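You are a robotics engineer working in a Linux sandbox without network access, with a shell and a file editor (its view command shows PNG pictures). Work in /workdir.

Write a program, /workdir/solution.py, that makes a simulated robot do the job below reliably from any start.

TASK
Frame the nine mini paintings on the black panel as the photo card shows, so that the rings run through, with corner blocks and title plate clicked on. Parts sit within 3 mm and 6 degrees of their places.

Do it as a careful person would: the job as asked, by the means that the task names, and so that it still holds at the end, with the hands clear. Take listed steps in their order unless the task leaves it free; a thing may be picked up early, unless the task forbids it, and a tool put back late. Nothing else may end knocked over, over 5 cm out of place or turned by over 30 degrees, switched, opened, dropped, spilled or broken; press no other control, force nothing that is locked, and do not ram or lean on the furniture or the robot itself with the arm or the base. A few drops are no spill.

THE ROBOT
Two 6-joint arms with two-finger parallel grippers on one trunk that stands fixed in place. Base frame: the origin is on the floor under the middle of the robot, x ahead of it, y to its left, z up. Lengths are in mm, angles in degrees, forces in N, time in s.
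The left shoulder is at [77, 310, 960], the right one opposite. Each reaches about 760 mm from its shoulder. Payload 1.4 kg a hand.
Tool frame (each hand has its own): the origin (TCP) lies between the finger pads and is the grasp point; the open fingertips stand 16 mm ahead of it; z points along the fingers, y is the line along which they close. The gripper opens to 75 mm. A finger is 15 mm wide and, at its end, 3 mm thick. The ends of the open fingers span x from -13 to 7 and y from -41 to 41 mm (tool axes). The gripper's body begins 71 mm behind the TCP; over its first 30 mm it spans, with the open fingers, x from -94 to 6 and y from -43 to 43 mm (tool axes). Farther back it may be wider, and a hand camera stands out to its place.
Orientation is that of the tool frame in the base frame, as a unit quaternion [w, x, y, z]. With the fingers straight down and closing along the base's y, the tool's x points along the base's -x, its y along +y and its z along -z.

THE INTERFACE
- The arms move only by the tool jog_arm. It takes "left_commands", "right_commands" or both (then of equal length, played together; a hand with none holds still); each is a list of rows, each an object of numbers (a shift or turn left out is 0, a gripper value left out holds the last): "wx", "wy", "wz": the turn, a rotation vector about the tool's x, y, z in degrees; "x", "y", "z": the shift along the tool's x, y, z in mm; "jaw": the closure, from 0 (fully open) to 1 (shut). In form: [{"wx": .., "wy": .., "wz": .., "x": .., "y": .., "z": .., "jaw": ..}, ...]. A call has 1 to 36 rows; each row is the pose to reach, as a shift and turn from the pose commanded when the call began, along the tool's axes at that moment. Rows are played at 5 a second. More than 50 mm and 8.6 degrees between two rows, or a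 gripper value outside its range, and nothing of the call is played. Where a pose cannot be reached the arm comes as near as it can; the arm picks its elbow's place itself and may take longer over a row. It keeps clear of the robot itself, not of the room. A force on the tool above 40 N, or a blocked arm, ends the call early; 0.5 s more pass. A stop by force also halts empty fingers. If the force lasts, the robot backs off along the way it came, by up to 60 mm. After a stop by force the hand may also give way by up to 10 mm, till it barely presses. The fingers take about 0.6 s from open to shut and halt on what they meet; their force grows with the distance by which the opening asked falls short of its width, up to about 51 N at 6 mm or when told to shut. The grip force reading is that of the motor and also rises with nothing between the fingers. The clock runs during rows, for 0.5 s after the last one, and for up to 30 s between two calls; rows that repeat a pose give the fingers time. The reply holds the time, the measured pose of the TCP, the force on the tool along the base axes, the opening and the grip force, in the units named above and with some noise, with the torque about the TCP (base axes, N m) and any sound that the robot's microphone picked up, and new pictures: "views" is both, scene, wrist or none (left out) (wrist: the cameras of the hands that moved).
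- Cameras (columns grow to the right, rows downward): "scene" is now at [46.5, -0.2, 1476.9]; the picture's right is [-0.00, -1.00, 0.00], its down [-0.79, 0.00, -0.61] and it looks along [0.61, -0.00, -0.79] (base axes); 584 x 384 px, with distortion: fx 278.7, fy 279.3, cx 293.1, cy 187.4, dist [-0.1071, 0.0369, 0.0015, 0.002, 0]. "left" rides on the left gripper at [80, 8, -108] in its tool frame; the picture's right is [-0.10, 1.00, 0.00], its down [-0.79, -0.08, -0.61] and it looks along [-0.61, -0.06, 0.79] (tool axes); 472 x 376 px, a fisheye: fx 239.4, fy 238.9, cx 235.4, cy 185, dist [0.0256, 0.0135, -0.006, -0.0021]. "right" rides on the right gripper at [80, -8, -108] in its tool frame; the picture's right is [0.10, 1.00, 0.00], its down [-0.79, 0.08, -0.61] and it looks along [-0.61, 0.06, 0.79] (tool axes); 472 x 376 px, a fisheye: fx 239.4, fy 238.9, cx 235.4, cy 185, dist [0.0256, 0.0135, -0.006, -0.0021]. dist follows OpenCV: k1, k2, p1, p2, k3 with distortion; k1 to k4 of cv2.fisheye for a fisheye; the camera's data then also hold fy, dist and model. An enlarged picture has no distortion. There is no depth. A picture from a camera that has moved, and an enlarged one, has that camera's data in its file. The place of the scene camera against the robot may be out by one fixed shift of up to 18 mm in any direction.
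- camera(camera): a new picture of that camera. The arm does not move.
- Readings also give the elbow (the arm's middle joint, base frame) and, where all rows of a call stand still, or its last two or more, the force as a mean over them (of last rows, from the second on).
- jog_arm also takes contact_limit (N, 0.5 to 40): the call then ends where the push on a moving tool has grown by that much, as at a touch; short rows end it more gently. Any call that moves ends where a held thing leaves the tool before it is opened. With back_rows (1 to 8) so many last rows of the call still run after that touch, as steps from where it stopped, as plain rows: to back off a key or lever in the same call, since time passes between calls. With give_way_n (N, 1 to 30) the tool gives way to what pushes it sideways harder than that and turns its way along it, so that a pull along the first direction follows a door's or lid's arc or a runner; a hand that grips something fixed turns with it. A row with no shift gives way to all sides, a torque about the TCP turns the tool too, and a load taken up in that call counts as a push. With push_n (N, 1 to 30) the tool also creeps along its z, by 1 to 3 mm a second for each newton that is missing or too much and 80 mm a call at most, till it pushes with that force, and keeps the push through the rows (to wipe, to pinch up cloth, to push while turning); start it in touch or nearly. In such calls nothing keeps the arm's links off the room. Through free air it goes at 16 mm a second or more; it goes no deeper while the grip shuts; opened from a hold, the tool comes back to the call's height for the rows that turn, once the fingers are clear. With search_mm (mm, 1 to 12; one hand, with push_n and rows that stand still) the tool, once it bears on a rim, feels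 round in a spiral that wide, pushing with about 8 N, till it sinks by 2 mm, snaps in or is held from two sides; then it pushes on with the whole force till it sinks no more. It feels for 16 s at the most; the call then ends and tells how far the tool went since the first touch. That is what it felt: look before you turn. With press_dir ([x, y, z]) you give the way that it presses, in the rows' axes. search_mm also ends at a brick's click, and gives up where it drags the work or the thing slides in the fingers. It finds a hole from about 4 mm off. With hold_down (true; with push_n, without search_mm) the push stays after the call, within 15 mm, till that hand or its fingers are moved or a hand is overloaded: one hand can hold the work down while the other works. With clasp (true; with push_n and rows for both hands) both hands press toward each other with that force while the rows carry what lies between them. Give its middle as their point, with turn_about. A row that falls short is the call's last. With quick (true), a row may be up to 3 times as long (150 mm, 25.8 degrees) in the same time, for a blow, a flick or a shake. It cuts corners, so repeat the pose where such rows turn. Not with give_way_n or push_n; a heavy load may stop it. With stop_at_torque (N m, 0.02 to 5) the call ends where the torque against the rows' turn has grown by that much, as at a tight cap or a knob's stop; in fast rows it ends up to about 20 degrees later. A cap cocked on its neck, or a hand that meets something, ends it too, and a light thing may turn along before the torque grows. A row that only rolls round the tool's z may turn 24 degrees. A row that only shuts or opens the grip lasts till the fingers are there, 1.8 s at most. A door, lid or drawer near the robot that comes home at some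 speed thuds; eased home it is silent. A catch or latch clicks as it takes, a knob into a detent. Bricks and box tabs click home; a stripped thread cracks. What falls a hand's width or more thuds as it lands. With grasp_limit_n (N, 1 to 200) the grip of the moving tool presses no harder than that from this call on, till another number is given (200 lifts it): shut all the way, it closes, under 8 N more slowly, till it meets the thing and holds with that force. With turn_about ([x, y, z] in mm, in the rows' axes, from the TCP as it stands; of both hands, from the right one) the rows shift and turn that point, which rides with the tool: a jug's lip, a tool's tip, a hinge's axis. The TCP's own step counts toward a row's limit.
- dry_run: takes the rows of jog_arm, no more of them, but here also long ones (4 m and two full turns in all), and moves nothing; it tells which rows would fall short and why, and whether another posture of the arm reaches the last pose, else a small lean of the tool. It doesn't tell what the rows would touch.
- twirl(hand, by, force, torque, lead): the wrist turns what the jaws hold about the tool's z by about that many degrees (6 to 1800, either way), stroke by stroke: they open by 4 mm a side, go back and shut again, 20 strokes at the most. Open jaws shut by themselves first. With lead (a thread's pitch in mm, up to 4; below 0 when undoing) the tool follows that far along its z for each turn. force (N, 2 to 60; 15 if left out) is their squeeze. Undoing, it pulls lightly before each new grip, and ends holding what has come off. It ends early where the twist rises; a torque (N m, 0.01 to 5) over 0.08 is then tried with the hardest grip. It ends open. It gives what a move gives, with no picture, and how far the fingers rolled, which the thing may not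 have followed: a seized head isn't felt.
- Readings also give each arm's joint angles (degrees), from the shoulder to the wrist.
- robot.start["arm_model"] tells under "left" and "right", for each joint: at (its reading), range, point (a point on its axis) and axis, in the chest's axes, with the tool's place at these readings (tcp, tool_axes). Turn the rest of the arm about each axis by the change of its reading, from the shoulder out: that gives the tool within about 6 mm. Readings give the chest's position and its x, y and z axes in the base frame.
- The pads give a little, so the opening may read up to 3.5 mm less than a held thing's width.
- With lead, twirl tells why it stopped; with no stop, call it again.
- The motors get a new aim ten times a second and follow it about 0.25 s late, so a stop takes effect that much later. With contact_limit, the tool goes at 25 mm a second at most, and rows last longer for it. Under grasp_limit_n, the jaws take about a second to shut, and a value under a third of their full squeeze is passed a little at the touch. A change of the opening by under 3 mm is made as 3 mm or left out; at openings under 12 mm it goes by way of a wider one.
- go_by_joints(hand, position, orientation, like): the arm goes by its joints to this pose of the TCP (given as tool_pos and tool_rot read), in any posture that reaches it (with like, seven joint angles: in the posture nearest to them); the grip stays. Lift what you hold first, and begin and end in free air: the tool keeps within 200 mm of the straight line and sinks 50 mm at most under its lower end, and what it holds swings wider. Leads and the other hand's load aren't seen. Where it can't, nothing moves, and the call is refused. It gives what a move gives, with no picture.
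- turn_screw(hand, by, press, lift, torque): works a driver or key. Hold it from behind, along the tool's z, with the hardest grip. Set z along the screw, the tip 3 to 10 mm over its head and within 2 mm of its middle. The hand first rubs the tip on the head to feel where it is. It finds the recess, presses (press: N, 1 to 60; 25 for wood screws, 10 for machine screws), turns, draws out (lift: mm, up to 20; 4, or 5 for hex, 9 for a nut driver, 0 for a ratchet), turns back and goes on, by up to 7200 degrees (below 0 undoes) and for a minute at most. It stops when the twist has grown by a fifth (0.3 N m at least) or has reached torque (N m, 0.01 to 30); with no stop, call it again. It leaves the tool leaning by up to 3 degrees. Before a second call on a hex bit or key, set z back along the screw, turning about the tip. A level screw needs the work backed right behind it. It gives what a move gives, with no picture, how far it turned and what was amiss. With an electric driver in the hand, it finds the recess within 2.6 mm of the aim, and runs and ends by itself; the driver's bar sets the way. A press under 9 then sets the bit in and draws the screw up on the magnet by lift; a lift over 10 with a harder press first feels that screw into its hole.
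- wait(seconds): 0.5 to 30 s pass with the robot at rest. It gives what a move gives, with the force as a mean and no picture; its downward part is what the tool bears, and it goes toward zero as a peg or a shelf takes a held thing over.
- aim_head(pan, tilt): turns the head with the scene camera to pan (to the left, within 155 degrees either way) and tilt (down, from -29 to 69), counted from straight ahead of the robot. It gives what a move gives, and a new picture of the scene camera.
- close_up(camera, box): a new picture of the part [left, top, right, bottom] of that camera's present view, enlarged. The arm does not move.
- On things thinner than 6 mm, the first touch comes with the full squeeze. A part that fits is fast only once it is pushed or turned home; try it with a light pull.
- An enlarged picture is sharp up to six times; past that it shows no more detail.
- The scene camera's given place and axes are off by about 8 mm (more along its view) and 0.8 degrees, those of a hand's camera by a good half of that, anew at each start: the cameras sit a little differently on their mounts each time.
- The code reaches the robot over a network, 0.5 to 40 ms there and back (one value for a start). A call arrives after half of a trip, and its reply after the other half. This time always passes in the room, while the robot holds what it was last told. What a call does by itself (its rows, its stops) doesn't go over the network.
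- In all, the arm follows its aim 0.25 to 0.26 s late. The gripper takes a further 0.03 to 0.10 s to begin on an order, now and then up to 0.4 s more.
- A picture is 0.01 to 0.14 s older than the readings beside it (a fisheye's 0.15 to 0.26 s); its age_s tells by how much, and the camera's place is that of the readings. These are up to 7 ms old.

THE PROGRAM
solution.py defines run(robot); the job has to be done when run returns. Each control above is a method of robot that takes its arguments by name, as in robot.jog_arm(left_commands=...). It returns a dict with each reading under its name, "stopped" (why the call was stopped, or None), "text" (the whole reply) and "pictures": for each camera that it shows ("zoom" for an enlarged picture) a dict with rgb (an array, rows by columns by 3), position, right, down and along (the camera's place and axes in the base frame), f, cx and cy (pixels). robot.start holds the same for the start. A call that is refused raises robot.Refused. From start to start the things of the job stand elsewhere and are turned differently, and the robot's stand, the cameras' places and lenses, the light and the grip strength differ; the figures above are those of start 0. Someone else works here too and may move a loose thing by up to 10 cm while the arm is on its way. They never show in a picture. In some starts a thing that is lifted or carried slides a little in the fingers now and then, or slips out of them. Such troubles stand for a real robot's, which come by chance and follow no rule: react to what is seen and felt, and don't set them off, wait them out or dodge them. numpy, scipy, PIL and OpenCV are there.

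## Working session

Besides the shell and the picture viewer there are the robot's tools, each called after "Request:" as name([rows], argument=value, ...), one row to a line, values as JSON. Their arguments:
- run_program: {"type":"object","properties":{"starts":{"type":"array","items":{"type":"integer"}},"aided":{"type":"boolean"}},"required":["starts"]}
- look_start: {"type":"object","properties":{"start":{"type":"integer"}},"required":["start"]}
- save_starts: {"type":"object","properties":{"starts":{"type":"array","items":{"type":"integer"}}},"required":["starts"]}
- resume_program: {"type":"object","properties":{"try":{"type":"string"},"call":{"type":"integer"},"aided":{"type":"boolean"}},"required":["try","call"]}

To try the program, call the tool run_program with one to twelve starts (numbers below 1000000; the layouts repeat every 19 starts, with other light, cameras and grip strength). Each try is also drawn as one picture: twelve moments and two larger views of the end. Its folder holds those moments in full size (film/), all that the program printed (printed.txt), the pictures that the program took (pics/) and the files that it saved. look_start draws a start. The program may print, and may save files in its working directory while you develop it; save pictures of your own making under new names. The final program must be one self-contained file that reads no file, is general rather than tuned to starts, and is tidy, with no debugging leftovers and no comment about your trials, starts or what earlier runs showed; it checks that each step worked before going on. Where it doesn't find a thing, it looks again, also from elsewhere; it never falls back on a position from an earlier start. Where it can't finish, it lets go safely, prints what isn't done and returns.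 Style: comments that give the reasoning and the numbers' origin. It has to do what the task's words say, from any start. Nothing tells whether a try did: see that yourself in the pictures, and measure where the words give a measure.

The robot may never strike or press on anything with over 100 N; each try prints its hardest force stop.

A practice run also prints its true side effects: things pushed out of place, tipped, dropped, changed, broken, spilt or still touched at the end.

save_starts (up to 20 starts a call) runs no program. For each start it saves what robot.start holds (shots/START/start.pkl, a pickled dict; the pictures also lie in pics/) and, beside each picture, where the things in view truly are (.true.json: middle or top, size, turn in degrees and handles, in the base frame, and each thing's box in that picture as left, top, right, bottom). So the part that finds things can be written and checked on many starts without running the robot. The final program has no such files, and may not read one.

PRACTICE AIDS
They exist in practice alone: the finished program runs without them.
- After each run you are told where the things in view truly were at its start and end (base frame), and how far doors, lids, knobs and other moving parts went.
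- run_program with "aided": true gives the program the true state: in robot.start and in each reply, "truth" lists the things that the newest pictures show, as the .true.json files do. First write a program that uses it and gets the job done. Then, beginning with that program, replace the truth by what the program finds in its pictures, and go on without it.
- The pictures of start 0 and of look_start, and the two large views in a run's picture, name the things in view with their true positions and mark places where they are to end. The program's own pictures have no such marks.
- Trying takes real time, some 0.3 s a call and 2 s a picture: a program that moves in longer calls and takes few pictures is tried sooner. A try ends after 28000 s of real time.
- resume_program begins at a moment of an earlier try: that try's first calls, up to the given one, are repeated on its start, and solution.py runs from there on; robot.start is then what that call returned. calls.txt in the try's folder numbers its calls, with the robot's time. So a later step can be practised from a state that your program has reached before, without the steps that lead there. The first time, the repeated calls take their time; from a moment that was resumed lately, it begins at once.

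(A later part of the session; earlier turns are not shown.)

```bash
cd /workdir && cat src/45_bench.py
```

```text
# ----------------------------------------------------------------------------
# The table and what is on it, as the head's camera shows them.
# ----------------------------------------------------------------------------

def stitched(tiles):
    """One picture from enlarged parts of the same view."""
    f = float(np.median([tile['f'] for tile in tiles]))
    spans = [(np.array([(0, 0), tile['rgb'].shape[1::-1]]) - (tile['cx'], tile['cy'])) / tile['f'] for tile in tiles]
    low, high = np.min(spans, axis=0)[0], np.max(spans, axis=0)[1]
    flat = np.dstack(np.meshgrid(*(np.arange(a, b, 1 / f) for a, b in zip(low, high))))
    image, depth = np.zeros((*flat.shape[:2], 3), np.uint8), np.full(flat.shape[:2], -np.inf)
    for tile in tiles:
        pixels = np.float32(flat * tile['f'] + (tile['cx'], tile['cy']))
        inner = np.minimum(pixels, np.array(tile['rgb'].shape[1::-1]) - 1 - pixels).min(axis=2)
        part = cv2.remap(tile['rgb'], pixels, None, cv2.INTER_CUBIC, borderMode=cv2.BORDER_REPLICATE)
        image[inner > depth], depth = part[inner > depth], np.maximum(depth, inner)
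    return dict(tiles[0], rgb=image, f=f, fy=f, cx=-low[0] * f, cy=-low[1] * f)


def table_grid(level, step):
    """Level points over all that the arms can reach."""
    x, y = np.meshgrid(np.arange(120, 920, step), np.arange(-860, 860, step), indexing='ij')
    return np.dstack([x, y, np.full(x.shape, level)]).astype(float)


def patches(view, evidence, level, size, margin=0.0):
    """Level rectangles that hold more of the evidence than the bands beside them: (middle, yaw), best first."""
    step = float(np.clip(min(size) / 10, 2.5, 5))
    grid = table_grid(level, step)
    pixels = view.project(grid)
    top = sample(cv2.GaussianBlur(np.float32(evidence), (0, 0), 0.4 * step), pixels)[..., 0]
    rows, columns = (2 * round(side / step / 2) + 1 for side in size)
    down, across = (round((side / 2 + margin) / step + 2) for side in size)
    span = math.ceil(math.hypot(*top.shape))
    best, yaws = np.zeros(top.shape, np.float32), np.zeros(top.shape)
    for yaw in np.arange(0, 90 if size[0] == size[1] else 180, 3 if max(size) > 150 else 10):
        warp = cv2.getRotationMatrix2D((top.shape[1] / 2, top.shape[0] / 2), -float(yaw), 1)
        warp[:, 2] += (span - np.array(top.shape[::-1])) / 2
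        turned = cv2.warpAffine(top, warp, (span, span))
        ends, sides = cv2.blur(turned, (columns, 3)), cv2.blur(turned, (3, rows))
        beside = (np.maximum(np.roll(ends, down, 0), np.roll(ends, -down, 0)) * size[1]
                  + np.maximum(np.roll(sides, across, 1), np.roll(sides, -across, 1)) * size[0]) / sum(size)
        response = cv2.warpAffine(cv2.blur(turned, (columns, rows)) - 0.8 * beside, warp, top.shape[::-1],
                                  flags=cv2.WARP_INVERSE_MAP | cv2.INTER_LINEAR)
        yaws[response > best], best = yaw, np.maximum(best, response)
    best[~view.inside(pixels)] = 0
    while best.max() > 0.04:
        peak = np.unravel_index(best.argmax(), best.shape)
        yield grid[peak], yaws[peak]
        local = (grid - grid[peak]) @ rotation((0, 0, yaws[peak]))
        best[(np.abs(local[..., :2]) < np.array(size) / 2 + min(size) / 3).all(axis=2)] = 0


def pad_patterns(view, level, count):
    """Where three by three light squares lie at the pitch of the panel's pads: (middle, yaw)."""
    step = 4
    grid, ticks = table_grid(level, step), np.arange(-120, 121, step)
    top = np.log(sample(cv2.GaussianBlur(view.image.max(axis=2), (0, 0), 1.5), view.project(grid))[..., 0] + 10)
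    top, yaws, responses = np.pad(top, len(ticks) // 2, 'edge'), np.arange(0, 90, 3), []
    for yaw in yaws:
        local = np.dstack(np.meshgrid(ticks, ticks, indexing='ij')) @ rotation((0, 0, yaw))[:2, :2]
        pads = (np.abs((local + PITCH / 2) % PITCH - PITCH / 2) < 20).all(axis=2)
        field = (np.abs(local) < 1.5 * PITCH).all(axis=2)
        responses.append(cv2.matchTemplate(top, np.float32(field * (pads - pads[field].mean())), cv2.TM_CCORR))
    best, found = np.max(responses, axis=0), []
    for _ in range(count):
        peak = np.unravel_index(best.argmax(), best.shape)
        found.append((grid[peak], yaws[np.argmax([response[peak] for response in responses])]))
        best[np.linalg.norm(grid - grid[peak], axis=2) < PITCH / 2] = 0
    return found


class Survey:
    """A view of the table, with each pixel's evidence for each kind of thing.

    The limits lie between the tints of the materials: redness and yellowness are
    about 0.2 and 0.4 for the boards, 0.3 and 0.55 for the rails, 0.3 and 0.2 for
    the corner blocks, and 0.2 and 0.85 for the brass.
    """

    def __init__(self, view, places):
        # The table's grey is at most of the places; the rest is warmer or darker.
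        self.view, smooth, pixels = view, cv2.GaussianBlur(view.image, (0, 0), 0.8), view.project(places)
        colours = sample(smooth, pixels[view.inside(pixels)])
        red, yellow, light = tints(colours, 100)
        plain = (red + yellow <= np.median(red + yellow)) & (light >= np.percentile(light, 30))
        red, yellow, light = tints(smooth, np.median(colours[plain], axis=0))
        dark = ramp(light, -0.3, -0.6)
        paint = np.max([ramp(-red, 0.06, 0.2), ramp(-yellow, 0.06, 0.2), ramp(red, 0.5, 0.65) * (1 - dark),
                        ramp(yellow - 3 * red, 0.3, 0.6), ramp(red - 2 * yellow, 0.2, 0.35) * (1 - dark)], axis=0)
        self.wood = ramp(red + yellow, 0.15, 0.4) * (1 - dark)
        self.bare = (1 - ramp(red + yellow, 0.15, 0.4)) * ramp(light, -0.9, -0.6)
        self.glare = ramp(light, 0.03, 0.12) * ramp(smooth.min(axis=2), 170, 210)
        self.evidence = {
            PAINTING: np.maximum(paint, self.glare),
            PLATE: ramp(yellow - red, 0.28, 0.52) * ramp(red, -0.1, 0) * (1 - dark),
            CORNER: dark * ramp(red, 0.08, 0.18) * ramp(yellow - red, 0.2, 0.1),
            RAIL: ramp(red + yellow, 0.1, 1.1) * ramp(yellow - red, -0.05, 0.1) * (1 - paint)}

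    def share(self, kind, frame):
        """The mean evidence within the outline of a part's topmost solid."""
        covered = self.view.outline(Shape(kind.shape.solids[-1]), frame)
        return float(self.evidence[kind][covered].mean()) if covered.any() else 0.0

    def search(self, shape, frames, reach, count):
        """The best unlike poses that these give when slid over the level by up to `reach` (x, y) to meet edges."""
        found, grid = [], np.array(list(itertools.product(*(np.arange(-r, r + 1, 2.0) for r in reach), [0])))
        for frame in frames:
            moves = grid @ rotation((0, 0, heading(frame[:3, 0]))).T
            scores = moved_scores(self.view, shape, frame, moves)
            for _ in range(3):
                found.append((scores.max(), shift(*moves[scores.argmax()]) @ frame))
                scores[np.linalg.norm(moves - moves[scores.argmax()], axis=1) < 5] = 0
        chosen = []
        for _, frame in sorted(found, key=lambda item: -item[0]):
            if len(chosen) < count and all(max(np.divide(apart(frame, other), (4, 8))) > 1 for other in chosen):
                chosen.append(frame)
        return chosen


def levelled(frame):
    return pose(rotation(turn_onto(frame[:3, 2], Z_AXIS)) @ frame[:3, :3], frame[:3, 3])


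def find_panel(survey, shape, level, doubt):
    """The panel's fit, when its face is within `doubt` of that level."""
    eye, fits = survey.view.camera[:3, 3], []
    tilt = 2.0 if doubt else 0.2
    for middle, yaw in pad_patterns(survey.view, level + BOSS_TOP, 6):
        places = [middle + (middle - eye) * rise / (middle[2] - eye[2]) for rise in np.arange(-doubt, doubt + 1, 15)]
        frames = [shift(*place - BOSS_TOP * Z_AXIS) @ turn(z=yaw + extra) for place in places for extra in range(0, 360, 90)]
        fits += [refine(shape, frame, survey.view, [20, 20, 1 + doubt, tilt, tilt, 5])
                 for frame in survey.search(shape, frames, (12, 12), 3)]
        if max((fit.support for fit in fits), default=0) > 0.7:
            break
    return max(fits, key=lambda fit: fit.support, default=Fit(None))


def find_edge(survey, level, panel):
    """The table's near edge, as a frame whose x points onto the table."""
    best = (-1, None)
    for yaw in np.arange(-12, 12.1, 0.5):
        frame = shift(*panel[:2, 3], level) @ turn(z=yaw)
        x, y = np.meshgrid(np.arange(-120, -480, -1.0), np.arange(-400, 401, 10.0), indexing='ij')
        points = transform(frame, np.dstack([x, y, 0 * x]))
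        light = np.log(sample(survey.view.image, survey.view.project(points))[..., 2] + 10)
        # In blue the grey top is much lighter than its wooden rim and the floor.
        drop = np.percentile(light[:-3] - light[3:], 30, axis=1)
        if drop.max() > best[0]:
            best = (drop.max(), frame @ shift(x[np.argmax(drop > 0.7 * drop.max()), 0]))
    return best[1]


def find_sides(survey, edge):
    """How far the grey top reaches each way along its edge. Of its nearer 500 mm, a board covers 300."""
    sides = []
    for side in (-1, 1):
        x, y = np.meshgrid(np.arange(20, 520, 10.0), side * np.arange(400, 1100, 10.0))
        pixels = survey.view.project(transform(edge, np.dstack([x, y, 0 * x])))
        share = (sample(np.float32(survey.bare), pixels)[..., 0] * survey.view.inside(pixels)).mean(axis=1)
        beyond = [share[row:row + 6].max() < 0.3 for row in range(len(share) - 1)]
        sides.append(y[(beyond + [True]).index(True), 0])
    return sides


class Terrain:
    """A map, in cells of 1 mm, of how high the things stand. Each solid counts as flat-topped."""

    CORNER, SIZE = np.array([60, -900]), (960, 1800)

    def __init__(self, things, level):
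        self.maps = {0: np.full(self.SIZE, level, np.float32)}
        hulls = [transform(frame, solid.hull()) for shape, frame in things for solid in shape.solids]
        for hull in sorted(hulls, key=lambda points: points[:, 2].max()):
            outline = cv2.convexHull(np.int32(np.round((hull[:, :2] - self.CORNER)[:, ::-1] * 8)))
            cv2.fillConvexPoly(self.maps[0], outline, float(hull[:, 2].max()), shift=3)

    def at(self, points, margin=0):
        """The greatest height within `margin` of each point; below zero, the least."""
        if margin not in self.maps:
            size = 2 * abs(margin) + 1
            kernel = cv2.getStructuringElement(cv2.MORPH_ELLIPSE if size < 12 else cv2.MORPH_RECT, (size, size))
            self.maps[margin] = (cv2.dilate if margin > 0 else cv2.erode)(self.maps[0], kernel)
        cells = np.clip(np.round(points[..., :2] - self.CORNER).astype(int), 0, np.array(self.SIZE) - 1)
        return self.maps[margin][cells[..., 0], cells[..., 1]]

    def gap(self, points, margin=0):
        """How far the lowest of the points is above the things."""
        return (points[..., 2] - self.at(points, margin)).min(axis=-1)

    def rest(self, kind, frame, margin=0):
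        """The pose in which a part comes to lie here: its middle as low as can be."""
        for _ in range(3):
            points, middle = transform(frame, kind.skin), transform(frame, kind.middle)
            heights = self.at(points, margin)
            if np.ptp(heights) < 0.5:
                break
            arms = np.column_stack([np.ones(len(points)), points[:, :2] - middle[:2]])
            rise, along_x, along_y = linprog([1, 0, 0], -arms, points[:, 2] - heights,
                                             bounds=[(None, None), *[(-0.2, 0.2)] * 2]).x
            frame = shift(z=rise) @ turn_about(np.degrees([along_y, -along_x, 0]), middle) @ frame
        return shift(z=-self.gap(transform(frame, kind.skin), margin)) @ frame


class Bench:
    """The table, the things that stay on it, and the parts."""

    SURE, LIKELY, POSSIBLE = 0.7, 0.62, 0.45    # scores of fits: most parts are over the first, chance edges under the second
    OVERHANG = 25   # of the panel over the table's edge: no more than its rim, which is 17 to the pegs

    def __init__(self, survey, panel, card):
        self.panel, self.card = panel, card
        self.level = panel[2, 3] - PANEL_THICKNESS
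        self.edge = find_edge(survey, self.level, panel)
        self.sides = find_sides(survey, self.edge)
        self.stand = card.obstacle(self.level)
        self.boards, self.parts = [], []
        self.misses = []    # kinds and places for which a hand has looked in vain
        self.hints = []     # kinds and places of faint fits, and from where they were seen
        self.origin = None  # where the panel lay before it was drawn in
        self.handle = None  # the pad that stays bare, to push it back by
        self.find_boards(survey)
        sides = np.vstack([transform(frame, shape.corners) for shape, frame in self.fixtures()])[:, 1]
        self.span = [sides.min(), sides.max()]

    def find_boards(self, survey):
        fits = []
        wood = survey.wood * self.on_table(survey) * ~survey.view.outline(PANEL, self.panel)
        for middle, yaw in self.best_patches(4, survey.view, wood, self.level + BOARD_THICKNESS, (260, 300)):
            frames = [shift(*middle[:2], self.level) @ turn(z=yaw + extra) for extra in (-3, 0, 3)]
            fits += [refine(BOARD, frame, survey.view, [10, 10, 1, 0.1, 0.1, 5])
                     for frame in survey.search(BOARD, frames, (24, 24), 1)]
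        self.boards = [shift(*fit.pose[:2, 3], self.level) @ turn(z=heading(fit.pose[:3, 0]))
                       for fit in sorted(fits, key=lambda fit: -fit.support)[:2] if fit.support > 0.45]

    def on_table(self, survey):
        """The pixels in which a part may show: not the floor, and not the card."""
        view = survey.view
        pixels = np.dstack(np.meshgrid(np.arange(view.width), np.arange(view.height)))
        return (self.from_edge(view.on_level(pixels, self.level)) > -2) & ~view.outline(*self.stand)

    def best_patches(self, count, *arguments):
        """The first patches that are not beside the table."""
        return itertools.islice((patch for patch in patches(*arguments) if self.between_sides(patch[0])), count)

    def between_sides(self, points):
        along = (points - self.edge[:3, 3]) @ self.edge[:3, 1]
        return (along > self.sides[0] + 10) & (along < self.sides[1] - 10)

    def fixtures(self):
        return [(PANEL, self.panel), self.stand] + [(BOARD, frame) for frame in self.boards]

    def things(self, *left_out):
        return self.fixtures() + [(part.shape, part.pose) for part in self.lying() if part not in left_out]

    def terrain(self, *left_out):
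        return Terrain(self.things(*left_out), self.level)

    def from_edge(self, points):
        return (points - self.edge[:3, 3]) @ self.edge[:3, 0]

    def within(self, points, margin):
        """Which points are sure to be on the table: its sides lie beyond all that has been seen on it."""
        return (self.from_edge(points) > margin) & (points[..., 1] > self.span[0]) & (points[..., 1] < self.span[1])

    def bare_places(self):
        places = table_grid(self.level, 8).reshape(-1, 3)
        return places[(self.terrain().at(places, 15) < self.level + 1) & self.between_sides(places)
                      & (self.from_edge(places) > 15) & (self.from_edge(places) < 550)]

    def on_panel(self, part):
        return PANEL.solids[0].distance(transform(inverse(self.panel), part.middle()[None]) * (1, 1, 0))[0] < 1

    def lying(self):
        return [part for part in self.parts if not part.grip]

    def loose(self):
        return [part for part in self.lying() if part.seat is None]

    def strays(self):
        return [part for part in self.loose() if self.on_panel(part)]

    def open_seats(self, part):
        """The seats that a part may take now. A corner block's cap covers the ends of two rails."""
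        def taken(kind):
            return {other.seat for other in self.parts if other.kind is kind}

        def covered(seat):
            points = transform(self.panel @ part.kind.seats[seat], part.kind.skin)
            return any(other.shape.distance(transform(inverse(other.pose), points)).min() < 12
                       for other in self.strays() if other is not part)

        seats = {part.cell} - {self.handle} if part.kind is PAINTING else range(len(part.kind.seats))
        return [seat for seat in seats if seat not in taken(part.kind) and not covered(seat)
                and (part.kind is not CORNER or {seat, (seat - 1) % 4} <= taken(RAIL))]

    def near_seats(self, part):
        """The open seats on the robot's half of the panel's rim."""
        return [seat for seat in self.open_seats(part) if part.kind is not PAINTING
                and (self.panel[:3, :3] @ part.kind.seats[seat][:3, 3]) @ self.edge[:3, 0] < 50]

    def claim_seat(self, part):
        """Takes a part that is found on a seat as seated. A hand has yet to look at it."""
        for seat, yaw in itertools.product(self.open_seats(part), range(0, 360, part.kind.same)):
            frame = self.panel @ part.kind.seats[seat] @ turn(z=yaw)
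            distance, angle = apart(frame, part.pose)
            if distance < 4 and angle < 6:
                part.seat, part.pose = seat, frame

    def fasten(self, part):
        """Takes a part that does not come off the panel as home on the seat under it, the way round that it is."""
        frames = [(seat, self.panel @ frame @ turn(z=yaw)) for seat, frame in enumerate(part.kind.seats)
                  for yaw in range(0, 360, min(part.kind.same, 180))]
        seat, frame = min(frames, key=lambda item: sum(apart(item[1], part.pose)))
        if apart(frame, part.pose)[0] < part.kind.entry + 5:
            part.seat, part.pose, part.home, part.clicked = seat, frame, True, True

    def assembly(self, *left_out):
        """The panel with what sits on it. The parts have some play, so their edges count less."""
        solids = [solid.moved(part.kind.seats[part.seat], 0.4) for part in self.parts
                  if part.seat is not None and part not in left_out for solid in part.shape.solids]
        return Shape(*PANEL.solids, *solids)

    def move_panel(self, frame):
        for part in self.lying():
            if self.on_panel(part):
                part.pose = frame @ inverse(self.panel) @ part.pose
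        self.panel = frame

    def work_place(self):
        """Where the panel is to be drawn to for the work; None if it is there.

        The hands reach all seats upright once the middle pad is 410 mm ahead of the
        robot. For that its rim may jut over the table's edge.
        """
        corners = transform(self.panel, PANEL.solids[0].hull()[:4])
        inward, sideways, _ = self.edge[:3, :3].T
        pull = min(self.from_edge(corners).min() + self.OVERHANG, self.panel[0, 3] - 410)
        ground = Terrain([(BOARD, frame) for frame in self.boards], self.level)
        rim = transform(self.panel, Shape(PANEL.solids[0]).skin(10))
        while pull > 20:
            for aside in sorted(range(-40, 41, 5), key=abs):
                move = aside * sideways - pull * inward
                if ground.at(rim + move, 8).max() < self.level + 1:
                    return shift(*move) @ self.panel
            pull -= 10
        return None

    def displacement(self):
        return 0.0 if self.origin is None else apart(self.panel, self.origin)[0]

    def own_place(self):
        """Where the panel is to be pushed back to; None if it is there. Of the 50 mm allowed, 15 ease the reach."""
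        return blend(self.origin, self.panel, 15 / self.displacement()) if self.displacement() > 38 else None

    def sweep(self, place):
        """The room that the panel takes on its way to a place."""
        corners = transform(np.array([self.panel, place]), PANEL.solids[0].hull()[:4]).reshape(-1, 3)
        outline = cv2.convexHull(np.float32(corners[:, :2]))[:, 0]
        rings = [np.column_stack([outline, np.full(len(outline), self.level + z)]) for z in (0, 40)]
        return Shape(Solid(rings, rounding=5))

    @staticmethod
    def lyings_near(survey, ground, kind, middle, yaw):
        """Poses of a part in a patch, for each way in which it can lie there."""
        eye, frames = survey.view.camera[:3, 3], []
        for lying in kind.lyings:
            if kind is RAIL:
                yaws = yaw + np.array([-1.5, 0, 1.5])
            elif kind is PLATE:
                yaws = yaw + np.arange(-10, 11, 5)
            else:
                yaws = np.arange(0, 90 if abs(lying[2, 2]) > 0.9 else 360, 10)
            for extra in yaws:
                frame = turn(z=extra) @ lying @ shift(*-kind.middle)
                height = ground.at(middle) - transform(frame, kind.skin)[:, 2].min()
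                place = eye + (middle - eye) * (height - eye[2]) / (middle[2] - eye[2])
                frames.append(shift(*place) @ frame)
        return frames

    def fit_part(self, survey, ground, kind, frames):
        """The best fit of a part from these rough poses, and its score."""
        reach = {RAIL: (36, 14), PAINTING: (30, 30)}.get(kind, (10, 10))
        fits, tried, others = [], [], self.things()
        for frame in survey.search(kind.shape, frames, reach, 6):
            sight = unit(transform(frame, kind.middle) - survey.view.camera[:3, 3])
            for margin in (-4, 3, 10):  # on a board's edge, a few mm decide whether it tilts
                guess = ground.rest(kind, frame, margin)
                rise = (transform(guess, kind.middle) - transform(frame, kind.middle))[2]
                guess = shift(*sight[:2] * rise / sight[2]) @ guess
                if any(d < 1.5 and a < 2 for d, a in (apart(guess, other) for other in tried)):
                    continue
                tried.append(guess)
                tilt = 0.4 if apart(guess, frame)[1] < 0.5 else 3.0
                fit = refine(kind.shape, guess, survey.view, [5, 5, tilt, tilt, tilt, 8], others,
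                             reaches=(5, 3, 3), pivot=transform(guess, kind.middle))
                fits.append((self.score(survey, kind, fit), fit.pose))
        return max(fits, key=lambda item: item[0], default=(0, None))

    def score(self, survey, kind, fit):
        """How sure it is that a part is there, from 0 to 1.

        Its edges tell the most, as strong light pales its colour and glare can hide its picture.
        Each time that a hand has looked there in vain takes some of the score away.
        """
        view, middle = survey.view, transform(fit.pose, kind.middle)
        whole = view.inside(view.project(transform(fit.pose, kind.skin))).mean()
        score = fit.support * ramp(survey.share(kind, fit.pose), 0, 0.25) * ramp(whole, 0.5, 0.9)
        if kind is PAINTING:
            score *= 0.75 + 0.25 * ramp(self.card.likeness(view, fit.pose).max(), 0.4, 0.8)
        return score * 0.85 ** sum(other is kind and length(place - middle) < 20 for other, place in self.misses)

    def missing(self, kinds=KINDS):
        return sum(len(kind.seats) for kind in kinds) - sum(part.kind in kinds for part in self.parts)

    def find_parts(self, survey, least=LIKELY, doubted=()):
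        """Adds missing parts to the list, and gives them. `doubted` holds the fits of those just struck off it."""
        known, free = len(self.parts), self.on_table(survey)
        # Each kind is looked for twice, as a part stands out better once its neighbours are known.
        for kind in (kind for kind in 2 * KINDS if self.missing([kind])):
            survey.view.explain(self.things())
            for part in self.lying():
                free &= ~survey.view.outline(part.shape, part.pose)
            size, margin = {RAIL: ((195, 24), 6), CORNER: ((38, 38), 8), PLATE: ((80, 22), 2)}.get(kind, ((54, 54), 2))
            level, ground = self.level + 5 + kind.middle[2], self.terrain()
            places = self.best_patches(self.missing([kind]) + 6, survey.view, survey.evidence[kind] * free, level, size, margin)
            found = [self.fit_part(survey, ground, kind, self.lyings_near(survey, ground, kind, *place)) for place in places]
            found += [(score, frame) for other, score, frame in doubted if other is kind]
            for score, frame in sorted(found, key=lambda item: -item[0]):
                middle = transform(frame, kind.middle)
                if (score > self.POSSIBLE and self.missing([kind]) and self.is_vacant(middle)
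                        and (score > least or self.seen_twice(kind, middle, survey.view.camera[:3, 3]))):
                    self.parts.append(Part(kind, frame))
                    self.span = [min(self.span[0], middle[1]), max(self.span[1], middle[1])]
        survey.view.explain([])
        self.name_paintings(survey)
        for part in sorted(self.parts[known:], key=lambda part: part.kind is CORNER):  # a block needs its rails
            if part.kind is not PAINTING:
                self.identify(survey.view, part)
            self.claim_seat(part)
        return self.parts[known:]

    def seen_twice(self, kind, middle, eye):
        """Notes a faint fit, and tells whether it was also seen from elsewhere. Chance edges line up from one place only."""
        self.hints.append((kind, middle, eye))
        return any(other is kind and length(place - middle) < 8 and length(origin - eye) > 100
                   for other, place, origin in self.hints)

    def is_vacant(self, point):
        return all(part.shape.distance(transform(inverse(part.pose), point[None]))[0] > 6 for part in self.lying())

    def review(self, survey, least):
        """Follows the panel, keeps the parts that are still where they were, and looks for the others."""
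        assembly, doubted = self.assembly(), []
        fits = [refine(assembly, frame, survey.view, [10, 10, 0.5, 0.1, 0.1, 3])
                for frame in survey.search(assembly, [self.panel @ turn(z=yaw) for yaw in (-4, -2, 0, 2, 4)], (16, 16), 2)]
        fit = max(fits, key=lambda fit: fit.support, default=Fit(None))
        if fit.support < 0.55:
            fit = find_panel(survey, assembly, self.panel[2, 3], 0)
        if fit.support > 0.45:
            self.move_panel(shift(*fit.pose[:2, 3], self.panel[2, 3]) @ turn(z=heading(fit.pose[:3, 0])))
        for part in self.lying():
            fit = refine(part.shape, part.pose, survey.view, [4, 4, 0.5, 0.5, 0.5, 5], self.things(part), (5, 3, 3))
            score = self.score(survey, part.kind, fit)
            if part.seat is not None:
                part.home &= part.clicked or part.looks > 2 or (score > 0.35 and self.seems_home(survey, part, fit))
                continue
            if score > self.SURE:
                part.pose = fit.pose
            elif not part.unseen:  # one that has shifted along its length still fits somewhat, so it is sought anew
                self.parts.remove(part)
                doubted.append((part.kind, score + 0.05, fit.pose))
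        self.find_parts(survey, least, doubted)

    def seems_home(self, survey, part, fit):
        """Whether a seated part looks right from the head, to which a raised part seems shifted."""
        if part.kind is PAINTING:
            likeness = self.card.likeness(survey.view, part.pose)
            if likeness[part.cell, 0] < likeness.max() - 0.03:
                return False
        distance, angle = apart(fit.pose, part.pose)
        return distance < 2.5 and angle < 4

    def name_paintings(self, survey):
        """Gives each new painting its cell of the card, and turns its frame the way the card has it."""
        new = [part for part in self.parts if part.kind is PAINTING and part.cell is None]
        cells = sorted(set(range(len(CELLS))) - {part.cell for part in self.parts})
        if new:
            likeness = np.array([self.card.likeness(survey.view, part.pose)[cells] for part in new])
            for index, choice in zip(*linear_sum_assignment(likeness.max(axis=2), maximize=True)):
                new[index].cell = cells[choice]
                new[index].pose = new[index].pose @ turn(z=90 * likeness[index, choice].argmax())

    def identify(self, view, part):
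        """Turns a part's pose to suit its picture, title or holes. Tells whether it was right before."""
        before = part.pose
        if part.kind is PAINTING:
            likeness = self.card.likeness(view, before)
            if likeness.max() > max(0.7, likeness[part.cell, 0] + 0.06):
                cell, quarters = map(int, np.unravel_index(likeness.argmax(), likeness.shape))
                for other in self.parts:
                    if other.cell == cell and other is not part:  # the two were taken for each other
                        other.cell, other.seat, other.home = part.cell, None, False
                part.cell, part.pose = cell, before @ turn(z=90 * quarters)
        elif part.kind is PLATE:
            if self.card.title_match(view, before @ turn(z=180)) > self.card.title_match(view, before) + 0.1:
                part.pose = before @ turn(z=180)
        elif part.kind is RAIL:
            flipped = before @ shift(z=RAIL.size[2]) @ turn(y=180)
            if self.holes_show(view, part, flipped) > self.holes_show(view, part, before):
                part.pose = flipped
        return part.pose is before

    def holes_show(self, view, rail, frame):
        """Above zero if the rail's holes are seen where this pose has them, below if not; zero if out of sight."""
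        if frame[:3, 2] @ unit(frame[:3, 3] - view.camera[:3, 3]) < 0.25:
            return 0.0
        fit = refine(HOLES, frame, view, [2, 2, 2, 0.5, 0.5, 0.5], self.things(rail), reaches=(5, 3))
        return fit.support - 0.4 if fit.count else 0.0
```

```bash
cd /workdir && cat src/30_arm.py src/55_head.py; cat dev/dbg.py
```

```text
# ----------------------------------------------------------------------------
# One arm: its kinematics, where it truly is, and its moves.
# ----------------------------------------------------------------------------

# Link lengths, from robot.start['arm_model'].
SHOULDER_OFFSET, UPPER_ARM, FOREARM, ELBOW_ZERO = 20.0, 264.0, 252.2, 13.8
WRIST_LINK, WRIST_TO_TCP = 74.0, np.array([44.6, 0.0, 166.0])


class Posture:
    """The joint angles that give a tool pose (or many), and how far they are from their limits."""

    def __init__(self, base, tool):
        self.base, self.tool = base, tool
        self.wrist = tool[..., :3, 3] - tool[..., :3, :3] @ WRIST_TO_TCP
        x, y, z = np.moveaxis(self.wrist - base, -1, 0)
        azimuth = np.arctan2(y, x)
        cos, sin = np.cos(azimuth)[..., None], np.sin(azimuth)[..., None]
        # The tool's three axes: their parts outward in the arm's plane, beside it and upward.
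        out = cos * tool[..., 0, :3] + sin * tool[..., 1, :3]
        side, up = cos * tool[..., 1, :3] - sin * tool[..., 0, :3], tool[..., 2, :3]
        pitch = np.arctan2(out[..., 2], up[..., 2]) % (2 * np.pi)
        hinge = np.cos(pitch)[..., None] * out - np.sin(pitch)[..., None] * up
        self.radius = np.hypot(x, y) - SHOULDER_OFFSET - WRIST_LINK * np.sin(pitch)
        self.height = z - WRIST_LINK * np.cos(pitch)
        self.stretch = stretch = np.hypot(self.radius, self.height)
        bend = np.arccos(np.clip((stretch ** 2 - UPPER_ARM ** 2 - FOREARM ** 2) / (2 * UPPER_ARM * FOREARM), -1, 1))
        self.lift = (np.arctan2(self.radius, self.height)
                     - np.arctan2(FOREARM * np.sin(bend), UPPER_ARM + FOREARM * np.cos(bend)))
        self.azimuth, self.pitch, self.yaw, self.roll = np.degrees(
            [azimuth, pitch, np.arcsin(np.clip(side[..., 2], -1, 1)), np.arctan2(-hinge[..., 1], hinge[..., 0])])
        flex = self.pitch - np.degrees(self.lift + bend) - ELBOW_ZERO
        # By dry runs, the trunk is met when the camera or the carriage come back to x = 175,
        # or when the arm swings across it by 70 degrees.
        rear = np.minimum(tool[..., 0, :] @ (90, 0, -122, 1), tool[..., 0, :] @ (-90, 0, -85, 1) - 10)
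        # One number for the room left: degrees at a joint, or 2 mm of reach.
        self.room = np.min([(UPPER_ARM + FOREARM - stretch) / 2, (self.radius - 110) / 2, (rear - 170) / 2,
                            88 - abs(flex), 88 - abs(self.yaw), 118 - abs(self.roll),
                            86 - abs(self.azimuth - math.copysign(14, base[1]))], axis=0)

    def knuckle(self):
        """Where the forearm ends."""
        return self.base + rotation((0, 0, self.azimuth)) @ (SHOULDER_OFFSET + self.radius, 0, self.height)

    def error_map(self):
        """How the tool's true pose (shift, turn) depends on the arm's error terms.

        The terms are: six joint zeros; sag of the shoulder, elbow and two wrist
        joints in proportion to their levers; the base's place; a local rest.
        """
        out, side, _ = rotation((0, 0, self.azimuth)).T
        pitch = math.radians(self.pitch)
        shoulder = self.base + SHOULDER_OFFSET * out
        elbow = shoulder + UPPER_ARM * (math.sin(self.lift) * out + math.cos(self.lift) * Z_AXIS)
        axes = np.array([Z_AXIS, side, side, side, math.cos(pitch) * out - math.sin(pitch) * Z_AXIS, self.tool[:3, 2]])
        pivots = np.array([self.base, shoulder, elbow, self.knuckle(), self.wrist, self.wrist])
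        joints = np.vstack([np.radians(np.cross(axes, self.tool[:3, 3] - pivots)).T, axes.T])
        levers = [self.radius / 400 - 1, (pivots[3] - elbow) @ out / 250 - 1,
                  math.sin(pitch), math.sin(math.radians(self.yaw))]
        return np.hstack([joints, joints[:, 1:5] * levers, np.eye(6)[:, :3], np.eye(6)])


def tool_between(base, first, last, share):
    """A tool pose on the way between two postures, with each wrist joint turning evenly."""
    def mix(a, b):
        return a + share * (b - a)
    knuckle = mix(first.knuckle(), last.knuckle())
    link = rotation((0, 0, heading(knuckle - base)))
    # The straight way is bent outward where it would pass close by the shoulder.
    knuckle += link[:, 0] * max(0, min(first.radius, last.radius, 260) + SHOULDER_OFFSET - (knuckle - base) @ link[:, 0])
    link = link @ rotation((0, mix(first.pitch, last.pitch), 0))
    axes = link @ rotation((-mix(first.yaw, last.yaw), 0, 0)) @ rotation((0, 0, mix(first.roll, last.roll)))
    position = knuckle + WRIST_LINK * link[:, 2] + axes @ WRIST_TO_TCP
    position[2] = max(position[2], mix(first.tool[2, 3], last.tool[2, 3]))
    return pose(axes, position)


def nudged(frame, twist):
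    return pose(rotation(twist[3:]) @ frame[:3, :3], frame[:3, 3] + twist[:3])


def twist_between(start, end):
    return np.r_[end[:3, 3] - start[:3, 3], rotation_vector(end[:3, :3] @ start[:3, :3].T)]


class Arm:
    """Poses given to an arm are true ones; it allows for its own errors."""

    # Spread of the error terms: the readings are said to be some mm and 2 to 6 degrees off.
    LOCAL_SPREAD = np.array([1.5, 1.5, 1.5, 0.4, 0.4, 0.4])
    ERROR_SPREAD = np.r_[1, 1, 1, 2.5, 2.5, 2.5, 0.6, 0.6, 1, 1, 12, 12, 8, LOCAL_SPREAD]

    def __init__(self, robot, name):
        self.robot, self.name = robot, name
        start = robot.start
        points = start['arm_model'][name]['point']
        self.base = np.array([points[0][0], points[0][1], points[1][2]]) + start['chest position']
        self.errors = np.zeros(len(self.ERROR_SPREAD))
        self.doubt = np.diag(self.ERROR_SPREAD ** 2)
        self.failures = []      # tool poses at which a step went wrong
        self.snaps = 0          # clicks heard so far
        self.take(start)
        self.command = self.reading.copy()
        picture = start['pictures'][name]
        self.mount = inverse(self.reading) @ given_pose(picture)
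        self.lens = View(picture, np.eye(4))
        self.load = self.hold = None  # the part in the fingers, and its pose in the tool frame

    def take(self, reply):
        w, x, y, z = reply[self.name + '_tool_rot']
        self.reading = pose(Rotation.from_quat([x, y, z, w]).as_matrix(), reply[self.name + '_tool_pos'])
        self.opening = reply[self.name + '_grip_width']
        self.force = np.array(reply[self.name + '_wrist_force'])
        self.reply = reply
        self.listen(reply)

    def listen(self, reply):
        self.snaps += any(word in str(reply.get('heard')) for word in ('snap', 'click'))

    # Where the tool truly is.

    def error_at(self, reading):
        return Posture(self.base, reading).error_map() @ self.errors

    def tool(self):
        return nudged(self.reading, self.error_at(self.reading))

    def as_read(self, tool):
        reading = tool
        for _ in range(3):
            reading = nudged(tool, -self.error_at(reading))
        return reading

    def spread(self):
        slopes = Posture(self.base, self.reading).error_map()
        return np.sqrt(np.diag(slopes @ self.doubt @ slopes.T))

    def learn(self, tool, covariance):
        """Kalman update of the error terms with a seen tool pose. Gives the weighted surprise."""
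        slopes = Posture(self.base, self.reading).error_map()
        weights = np.linalg.inv(slopes @ self.doubt @ slopes.T + covariance)
        surprise = weights @ (twist_between(self.reading, tool) - slopes @ self.errors)
        self.errors += self.doubt @ slopes.T @ surprise
        self.doubt -= self.doubt @ slopes.T @ weights @ slopes @ self.doubt
        return surprise

    def forget(self, distance, angle):
        """Play in the joints makes the local rest fade with every move."""
        keep = np.ones(len(self.errors))
        keep[-6:] = 0.9 * math.exp(-distance / 120 - angle / 40)
        self.errors *= keep
        self.doubt *= np.outer(keep, keep)
        self.doubt[-6:, -6:] += np.diag((1 - keep[-6:] ** 2) * self.LOCAL_SPREAD ** 2)

    def note_failure(self):
        """Other ways are preferred from now on, and the next look searches 4 mm and 0.8 degrees wider."""
        self.failures.append(self.tool())
        self.doubt += np.diag((self.ERROR_SPREAD / 3) ** 2)

    def points(self, opening=None):
        """Points on the hand and on what it holds."""
        points = gripper_points(self.opening if opening is None else opening)
        return np.vstack([points, transform(self.hold, self.load.kind.skin)]) if self.load else points

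    # Moves.

    def jog(self, commands, opening=None, **options):
        """Plays commanded poses, one a row. Tells whether they ran to their end."""
        before = self.reading
        # A row may step 50 mm and 8.6 degrees at the most, and a call has 36 rows.
        commands = [blend(a, b, (k + 1) / count) for a, b in zip([self.command] + commands, commands)
                    for count in [1 + int(max(np.divide(apart(a, b), (48, 8.3))))] for k in range(count)]
        for first in range(0, len(commands), 36):
            rows = []
            for command in commands[first:first + 36]:
                step = inverse(self.command) @ command
                rows.append(dict(zip(('x', 'y', 'z', 'wx', 'wy', 'wz'),
                                     map(float, [*step[:3, 3], *rotation_vector(step)]))))
                if opening is not None:
                    rows[-1]['jaw'] = float(np.clip(1 - opening / FULL_OPENING, 0, 1))
            self.take(self.robot.jog_arm(**{self.name + '_commands': rows}, **options))
            self.command = command
            if self.reply['stopped'] or 'push_n' in options:
                self.command = self.reading.copy()
                break
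        self.forget(*apart(before, self.reading))
        return not (commands and self.reply['stopped'])

    @staticmethod
    def paced(way, step):
        """Poses along way(share) in rows of `step` mm or 7.5 degrees, easing in and out."""
        shares = np.linspace(0, 1, 21)
        poses = [way(share) for share in shares]
        rows = np.cumsum([0] + [max(d / step, a / 7.5, 1e-6) for d, a in map(apart, poses, poses[1:])])
        count = math.ceil(rows[-1] + (rows[-1] > 1.5))
        marks = np.clip((np.arange(1, count + 1) - 0.5) / (count - 1), 0, 1) if count > 2 \
            else np.arange(1, count + 1) / count
        return [way(np.interp(mark * rows[-1], rows, shares)) for mark in marks]

    def line(self, start, end, step):
        return [] if max(apart(start, end)) < 0.02 else self.paced(lambda share: blend(start, end, share), step)

    def in_reach(self, command):
        posture = Posture(self.base, command)
        excess = max(0.0, posture.stretch - UPPER_ARM - FOREARM + 3)
        return shift(*rotation((0, 0, posture.azimuth))[:, 0] * -excess) @ command

    def route(self, tool, points, level, retreat=0.0):
        """Commands that take the tool up till its points are above the level, across, and down.

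        With `retreat` the crossing is made that much nearer to the shoulder.
        """
        start, end = self.command, self.as_read(tool)
        level -= min(self.error_at(start)[2], self.error_at(end)[2])

        def raised(command):
            return self.in_reach(shift(z=max(0.0, level - transform(command, points)[:, 2].min())) @ command)

        def drawn_in(command):
            posture = Posture(self.base, command)
            back = np.clip(posture.radius - 300, 0, retreat)
            return shift(*rotation((0, 0, posture.azimuth))[:, 0] * -back) @ command

        first, last = (Posture(self.base, drawn_in(raised(command))) for command in (start, end))
        rows = self.line(start, raised(start), 25) + self.line(raised(start), first.tool, 35)
        rows += self.paced(lambda share: raised(tool_between(self.base, first, last, share)), 30 if self.load else 42)
        return rows + self.line(last.tool, raised(end), 35) + self.line(raised(end), end, 20)

    def settle(self):
        """Allows for the gap between where the tool was sent and where it is.

        Friction stops it about 0.6 mm off at random, and making up for all of that
        would overshoot. A gap four times as wide is no chance.
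        """
        self.command = blend(self.command, self.reading, 1 if apart(self.command, self.reading)[0] > 2.5 else 0.4)

    def move(self, tool, step=25, opening=None, **options):
        self.settle()
        return self.jog(self.line(self.command, self.as_read(tool), step), opening, **options)

    def push_down(self, force, rows, **options):
        return self.grip(None, rows, push_n=force, press_dir=[float(-value) for value in self.command[2, :3]], **options)

    def grip(self, opening, rows=1, **options):
        return self.jog([self.command] * rows, opening, **options)

    # Its camera.

    def screens(self, load=False, margin=1.5):
        back = inverse(self.mount)
        result = [(gripper_shape(self.opening), back, margin)]
        if load and self.load:
            result.append((self.load.shape, back @ self.hold, margin))
        return result

    def find_fingers(self):
        """The fingers' fit in the camera's picture, by which it tells where it sits: some way off its given place."""
        picture = self.close_up(np.array(list(itertools.product([0], (-42, 42), (-30, 20)))))
        fingers, view = Shape(*finger_solids(self.opening)), View(picture, self.mount)
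        guesses = [guess for scale in np.arange(0.84, 1.17, 0.04)
                   for guess in slide_guesses(fingers, np.eye(4), view, (), 5, 1, scales=[scale])]
        return max((refine(fingers, guess, view, [5, 5, 5, 0.4, 0.4, 0.4], pivot=self.mount[:3, 3], prior=np.eye(4))
                    for guess in guesses), key=lambda fit: fit.support)

    def close_up(self, points, border=12):
        """An enlarged picture that holds these points of the tool frame, as far as the camera sees them."""
        # A picture is a quarter of a second old, and the soft arm needs as long again to come to rest.
        self.take(self.robot.wait(seconds=0.5))
        pixels = self.lens.project(transform(inverse(self.mount), points))
        box = box_around(pixels, border, self.lens, least=80)
        reply = self.robot.close_up(camera=self.name, box=box)
        self.listen(reply)
        return reply['pictures']['zoom']

    def view(self, picture, load=False):
        return View(picture, self.tool() @ self.mount, self.screens(load))


def box_around(pixels, border, view, least):
    size = np.array([view.width, view.height])
    low, high = np.clip(pixels.min(axis=0) - border, 0, size), np.clip(pixels.max(axis=0) + border, 0, size)
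    half = np.maximum(high - low, least) / 2
    middle = np.clip((low + high) / 2, half, size - half)
    return [int(value) for value in (*(middle - half), *(middle + half))]


# ----------------------------------------------------------------------------
# The head. All places are kept in the frame of its camera, levelled on the panel.
# ----------------------------------------------------------------------------

class Head:
    TILT = 54           # the table's whole depth is then in view, and so is the card
    TABLE_LEVEL = 750   # a first guess at the panel's face, good to 45 mm

    def __init__(self, robot):
        self.robot, self.pan, self.correction = robot, None, np.eye(4)

    def aim(self, pan):
        if pan != self.pan:
            self.pan, self.picture = pan, self.robot.aim_head(pan=pan, tilt=self.TILT)['pictures']['scene']

    def view(self, picture):
        return View(picture, given_pose(picture) @ self.correction)

    def enlarged(self, points, border=0):
        view = self.view(self.picture)
        box = box_around(view.project(points), border, view, least=40)
        return self.robot.close_up(camera='scene', box=box)['pictures']['zoom']

    def survey(self, level, pan=0):
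        """The table in six enlarged tiles, which show three times as much detail as the plain picture."""
        self.aim(pan)
        camera = self.view(self.picture).camera
        tiles = [self.enlarged(transform(camera, 500 * (rectangle(0.72, 0.46, 1, (x, y)))))
                 for y in (-0.1, 0.32) for x in (-0.66, 0, 0.66)]
        return Survey(self.view(stitched(tiles)), table_grid(level, 8)[25:85, 45:170])

    def read_card(self):
        """The card, found in the plain picture and read from an enlarged one; or None."""
        picture = self.robot.camera(camera='scene')['pictures']['scene']
        lens = np.array([[picture['f'], 0, picture['cx']], [0, picture['f'], picture['cy']], [0, 0, 1]])
        straight = cv2.undistort(picture['rgb'], lens, np.array(picture['dist']))
        rough = Card.find(self.view(dict(picture, rgb=straight, model=None)))
        return rough and (Card.find(self.view(self.enlarged(transform(rough.frame, Card.DRAWING), 10))) or rough)

    def first_look(self):
        """The bench with its parts. If the panel or the card is not seen ahead, the head turns."""
        for pan in (0, 20, -20):
            survey = self.survey(self.TABLE_LEVEL, pan)
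            fit = find_panel(survey, PANEL, self.TABLE_LEVEL, 45)
            if fit.support < 0.5:
                continue
            camera = survey.view.camera
            righting = turn_about(turn_onto(fit.pose[:3, 2], Z_AXIS), camera[:3, 3])
            self.correction = self.correction @ inverse(camera) @ righting @ camera
            survey.view.camera = righting @ camera
            card = self.read_card()
            if card:
                bench = Bench(survey, righting @ fit.pose, card)
                bench.find_parts(survey)
                return bench
        return None
"""debug wrapper: traces and overlays; solution.py = exec of src + this"""
import os,traceback
np.set_printoptions(suppress=True,linewidth=250,precision=1)
_LOG=[]; _OUT=open('trace.txt','w'); _N=[0]; _T0=time.time()
STD=('clock','left_','right_','left j','right j','chest','head pan')
def _say(*a): print('%4d %5.0f'%(len(_LOG),_CLK[0]),*a,file=_OUT,flush=True)
_CLK=[0]
def _draw(view,items,others=()):
    im=np.ascontiguousarray(view.image[:,:,::-1].astype(np.uint8))
    for shape,frame in items:
        e=Edges(view,shape,frame,[o for o in others if o[1] is not frame],spacing=7)
        for p,r in zip(e.pixels,e.rim):
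            cv2.circle(im,tuple(int(v) for v in np.round(p*16)),14,(0,255,0) if r else (255,0,255),-1,cv2.LINE_AA,4)
    return im
class Rec:
    def __init__(s,robot): s._r=robot; s.start=robot.start; s.Refused=robot.Refused
    def __getattr__(s,n):
        def f(**k):
            r=getattr(s._r,n)(**k); _CLK[0]=r.get('clock',_CLK[0])
            _LOG.append(dict(name=n,args=k,reply={a:b for a,b in r.items() if a!='pictures'}))
            for p in r.get('pictures',{}).values(): p['call']=len(_LOG)
            if n in('jog_arm','wait'):
                ex=[l[:200] for l in r['text'].split('\n') if l and not l.startswith(STD)]
                if ex: _say('   !',ex)
            return r
        return f
_FITS=[]; _refine=refine
def refine(shape,frame,view,spread,others=(),*a,**k):
    f=_refine(shape,frame,view,spread,others,*a,**k); _FITS.append((f,shape,view,others)); return f
_vinit=View.__init__
def _vi(s,picture,*a,**k): _vinit(s,picture,*a,**k); s.picture=picture
View.__init__=_vi
_CASES=[]
def _wrap(cls,name,before=None,after=None):
    old=getattr(cls,name)
    def f(s,*a,**k):
        c=before(s,*a,**k) if before else None
        r=None
        try: r=old(s,*a,**k); return r
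        finally:
            if after: after(s,c,r,*a,**k)
    setattr(cls,name,f)
def _best(tag,near=None):
    if not _FITS: return ''
    f,shape,view,others=max(_FITS,key=lambda x:x[0].support) if near is None else min(_FITS,key=lambda x:sum(apart(x[0].pose,near)))
    os.makedirs('ov',exist_ok=True)
    cv2.imwrite('ov/%04d_%s.jpg'%(view.picture.get('call',0),tag),_draw(view,[(shape,f.pose)],others))
    _CASES.append(dict(tag=tag,call=view.picture.get('call',0),pic={k:(cv2.imencode('.png',v)[1] if k=='rgb' else v) for k,v in view.picture.items()},camera=view.camera,pose=f.pose,support=f.support,screens=view.screens if False else None,opening=_LOG and {h:[e for e in _LOG if 'left_grip_width' in e['reply']][-1]['reply'][h+'_grip_width'] for h in('left','right')}))
    return 's%.2f n%d/%d'%(f.support,f.count,len(_FITS))
def _clr(*a,**k): _FITS.clear()
def _tag(shape): return next((k.name[:4] for k in KINDS if k.shape is shape),'panel')
def _b_loc(s,view,shape,frames,*a): _FITS.clear(); return None,s.arm.tool(),frames[0][0]
_SEEN=[]
def _a_loc(s,c,r,view,shape,frames,*a):
    if r is not None: _SEEN.append(dict(call=len(_LOG),arm=s.arm.name,tag=_tag(shape),reading=s.arm.reading,tool=s.arm.tool(),before=c[1],thing=r,mount=s.arm.mount,load=bool(s.arm.load)))
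    _say('  loc',_tag(shape),_best(_tag(shape)),'NONE' if r is None else 'arm %s thing %s'%(twist_between(c[1],s.arm.tool()),twist_between(c[2],r)))
_wrap(Hand,'locate',_b_loc,_a_loc)
def _b_ld(s,p,**k): _FITS.clear(); return s.arm.hold
_wrap(Hand,'find_load',_b_ld,lambda s,c,r,p,**k:_say('  load',_best('hold'+_tag(s.arm.load.shape),s.arm.hold),twist_between(c,s.arm.hold),'w',s.arm.opening))
_wrap(Hand,'look_at_seat',None,lambda s,c,r,g:r is not None and _say('   seat',twist_between(np.eye(4),inverse(s.bench.panel@g)@s.arm.tool()@s.arm.hold),'zmax %.1f'%r[:,2].max()))
def _a_sits(s,c,r,p):
    _FITS[:]=[f for f in _FITS if f[1] is p.shape]
    _say('  SITS',p,r,_best('insp'+_tag(p.shape)),*['%.2f%s'%(f[0].support,twist_between(p.pose,f[0].pose)) for f in _FITS[:3]])
_wrap(Hand,'sits',None,_a_sits)
_wrap(Hand,'press',None,lambda s,c,r,p:_say('  PRESS',p,p.clicked))
_wrap(Hand,'slide_panel',lambda s,st,*a:_say('SLIDE',s.arm.name,s.bench.panel[:3,3],'to',st[:3,3]))
_wrap(Job,'revisit',lambda s,p:_say('REVISIT',p,p.seat))
_wrap(Bench,'identify',None,lambda s,c,r,v,p:r or _say('  identify changed',p))
_wrap(Bench,'holes_show',None,lambda s,c,r,v,p,f:r and r>-.25 and _say('  holes %.2f'%r))
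_HOME=[]
def _a_home(s,c,r,sv,p,fit):
    _HOME.append('%s%d:%.2f/%.1f/%.1f%s'%(p.kind.name[:2],p.seat,s.score(sv,p.kind,fit),*apart(fit.pose,p.pose),'' if r else '!!'))
_wrap(Bench,'seems_home',None,_a_home)
_wrap(Bench,'review',None,lambda s,c,r,sv,*a:(_HOME and _say('  home',*_HOME),_HOME.clear()))
_tinit=Trouble.__init__
def _ti(s,*a): _tinit(s,*a); _say('TROUBLE',*a)
Trouble.__init__=_ti
_wrap(Hand,'lower',None,lambda s,c,r,*a,**k:_say('  lower short',r if r is None else round(r,1),'F',s.arm.force))
_wrap(Hand,'shut',None,lambda s,c,r,w,q:_say('  shut',w,s.arm.opening))
_wrap(Arm,'find_fingers',_clr,lambda s,c,r:_say('mount',s.name,_best('mount'),twist_between(s.mount,inverse(r.pose)@s.mount)))
def _b_step(s,st): _say('STEP',st.part,st.part.pose[:3,3],st.arm.name,'cost %.1f lean %d seat'%(st.cost,st.grasp.lean),st.seat,st.push or st.goal[:3,3],'real %.0f'%(time.time()-_T0))
_wrap(Job,'carry_out',_b_step)
def _a_sv(s,c,r,survey,*a,**k):
    os.makedirs('ov',exist_ok=True); th=s.things(); im=_draw(survey.view,th,th); cv2.imwrite('ov/%04d_survey.jpg'%len(_LOG),im[0:600,60:1620] if im.shape[1]>1500 else im); _FITS.clear()
    _say('survey',len(s.parts),'new',[str(p) for p in r or []] if len(r or [])<6 else len(r),'panel',s.panel[:3,3],round(heading(s.panel[:3,0]),1),'edge',s.edge[:3,3])
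_wrap(Bench,'find_parts',None,_a_sv)
_run=run
def run(robot):
    try: _run(Rec(robot))
    except Exception: _say(traceback.format_exc()); raise
    finally:
        pickle.dump(dict(log=_LOG,cases=_CASES,seen=_SEEN),open('log.pkl','wb')); _say('END real %.0f'%(time.time()-_T0))
def _a_pull(s,c,r,p): _say('  PULL',p,'F',s.arm._f,*['%.2f'%f[0].support for f in _FITS[:2]])
_wrap(Hand,'try_pull',_clr,_a_pull)
_wrap(Arm,'close_up',None,lambda s,c,r,*a,**k:setattr(s,'_f',s.force))
```

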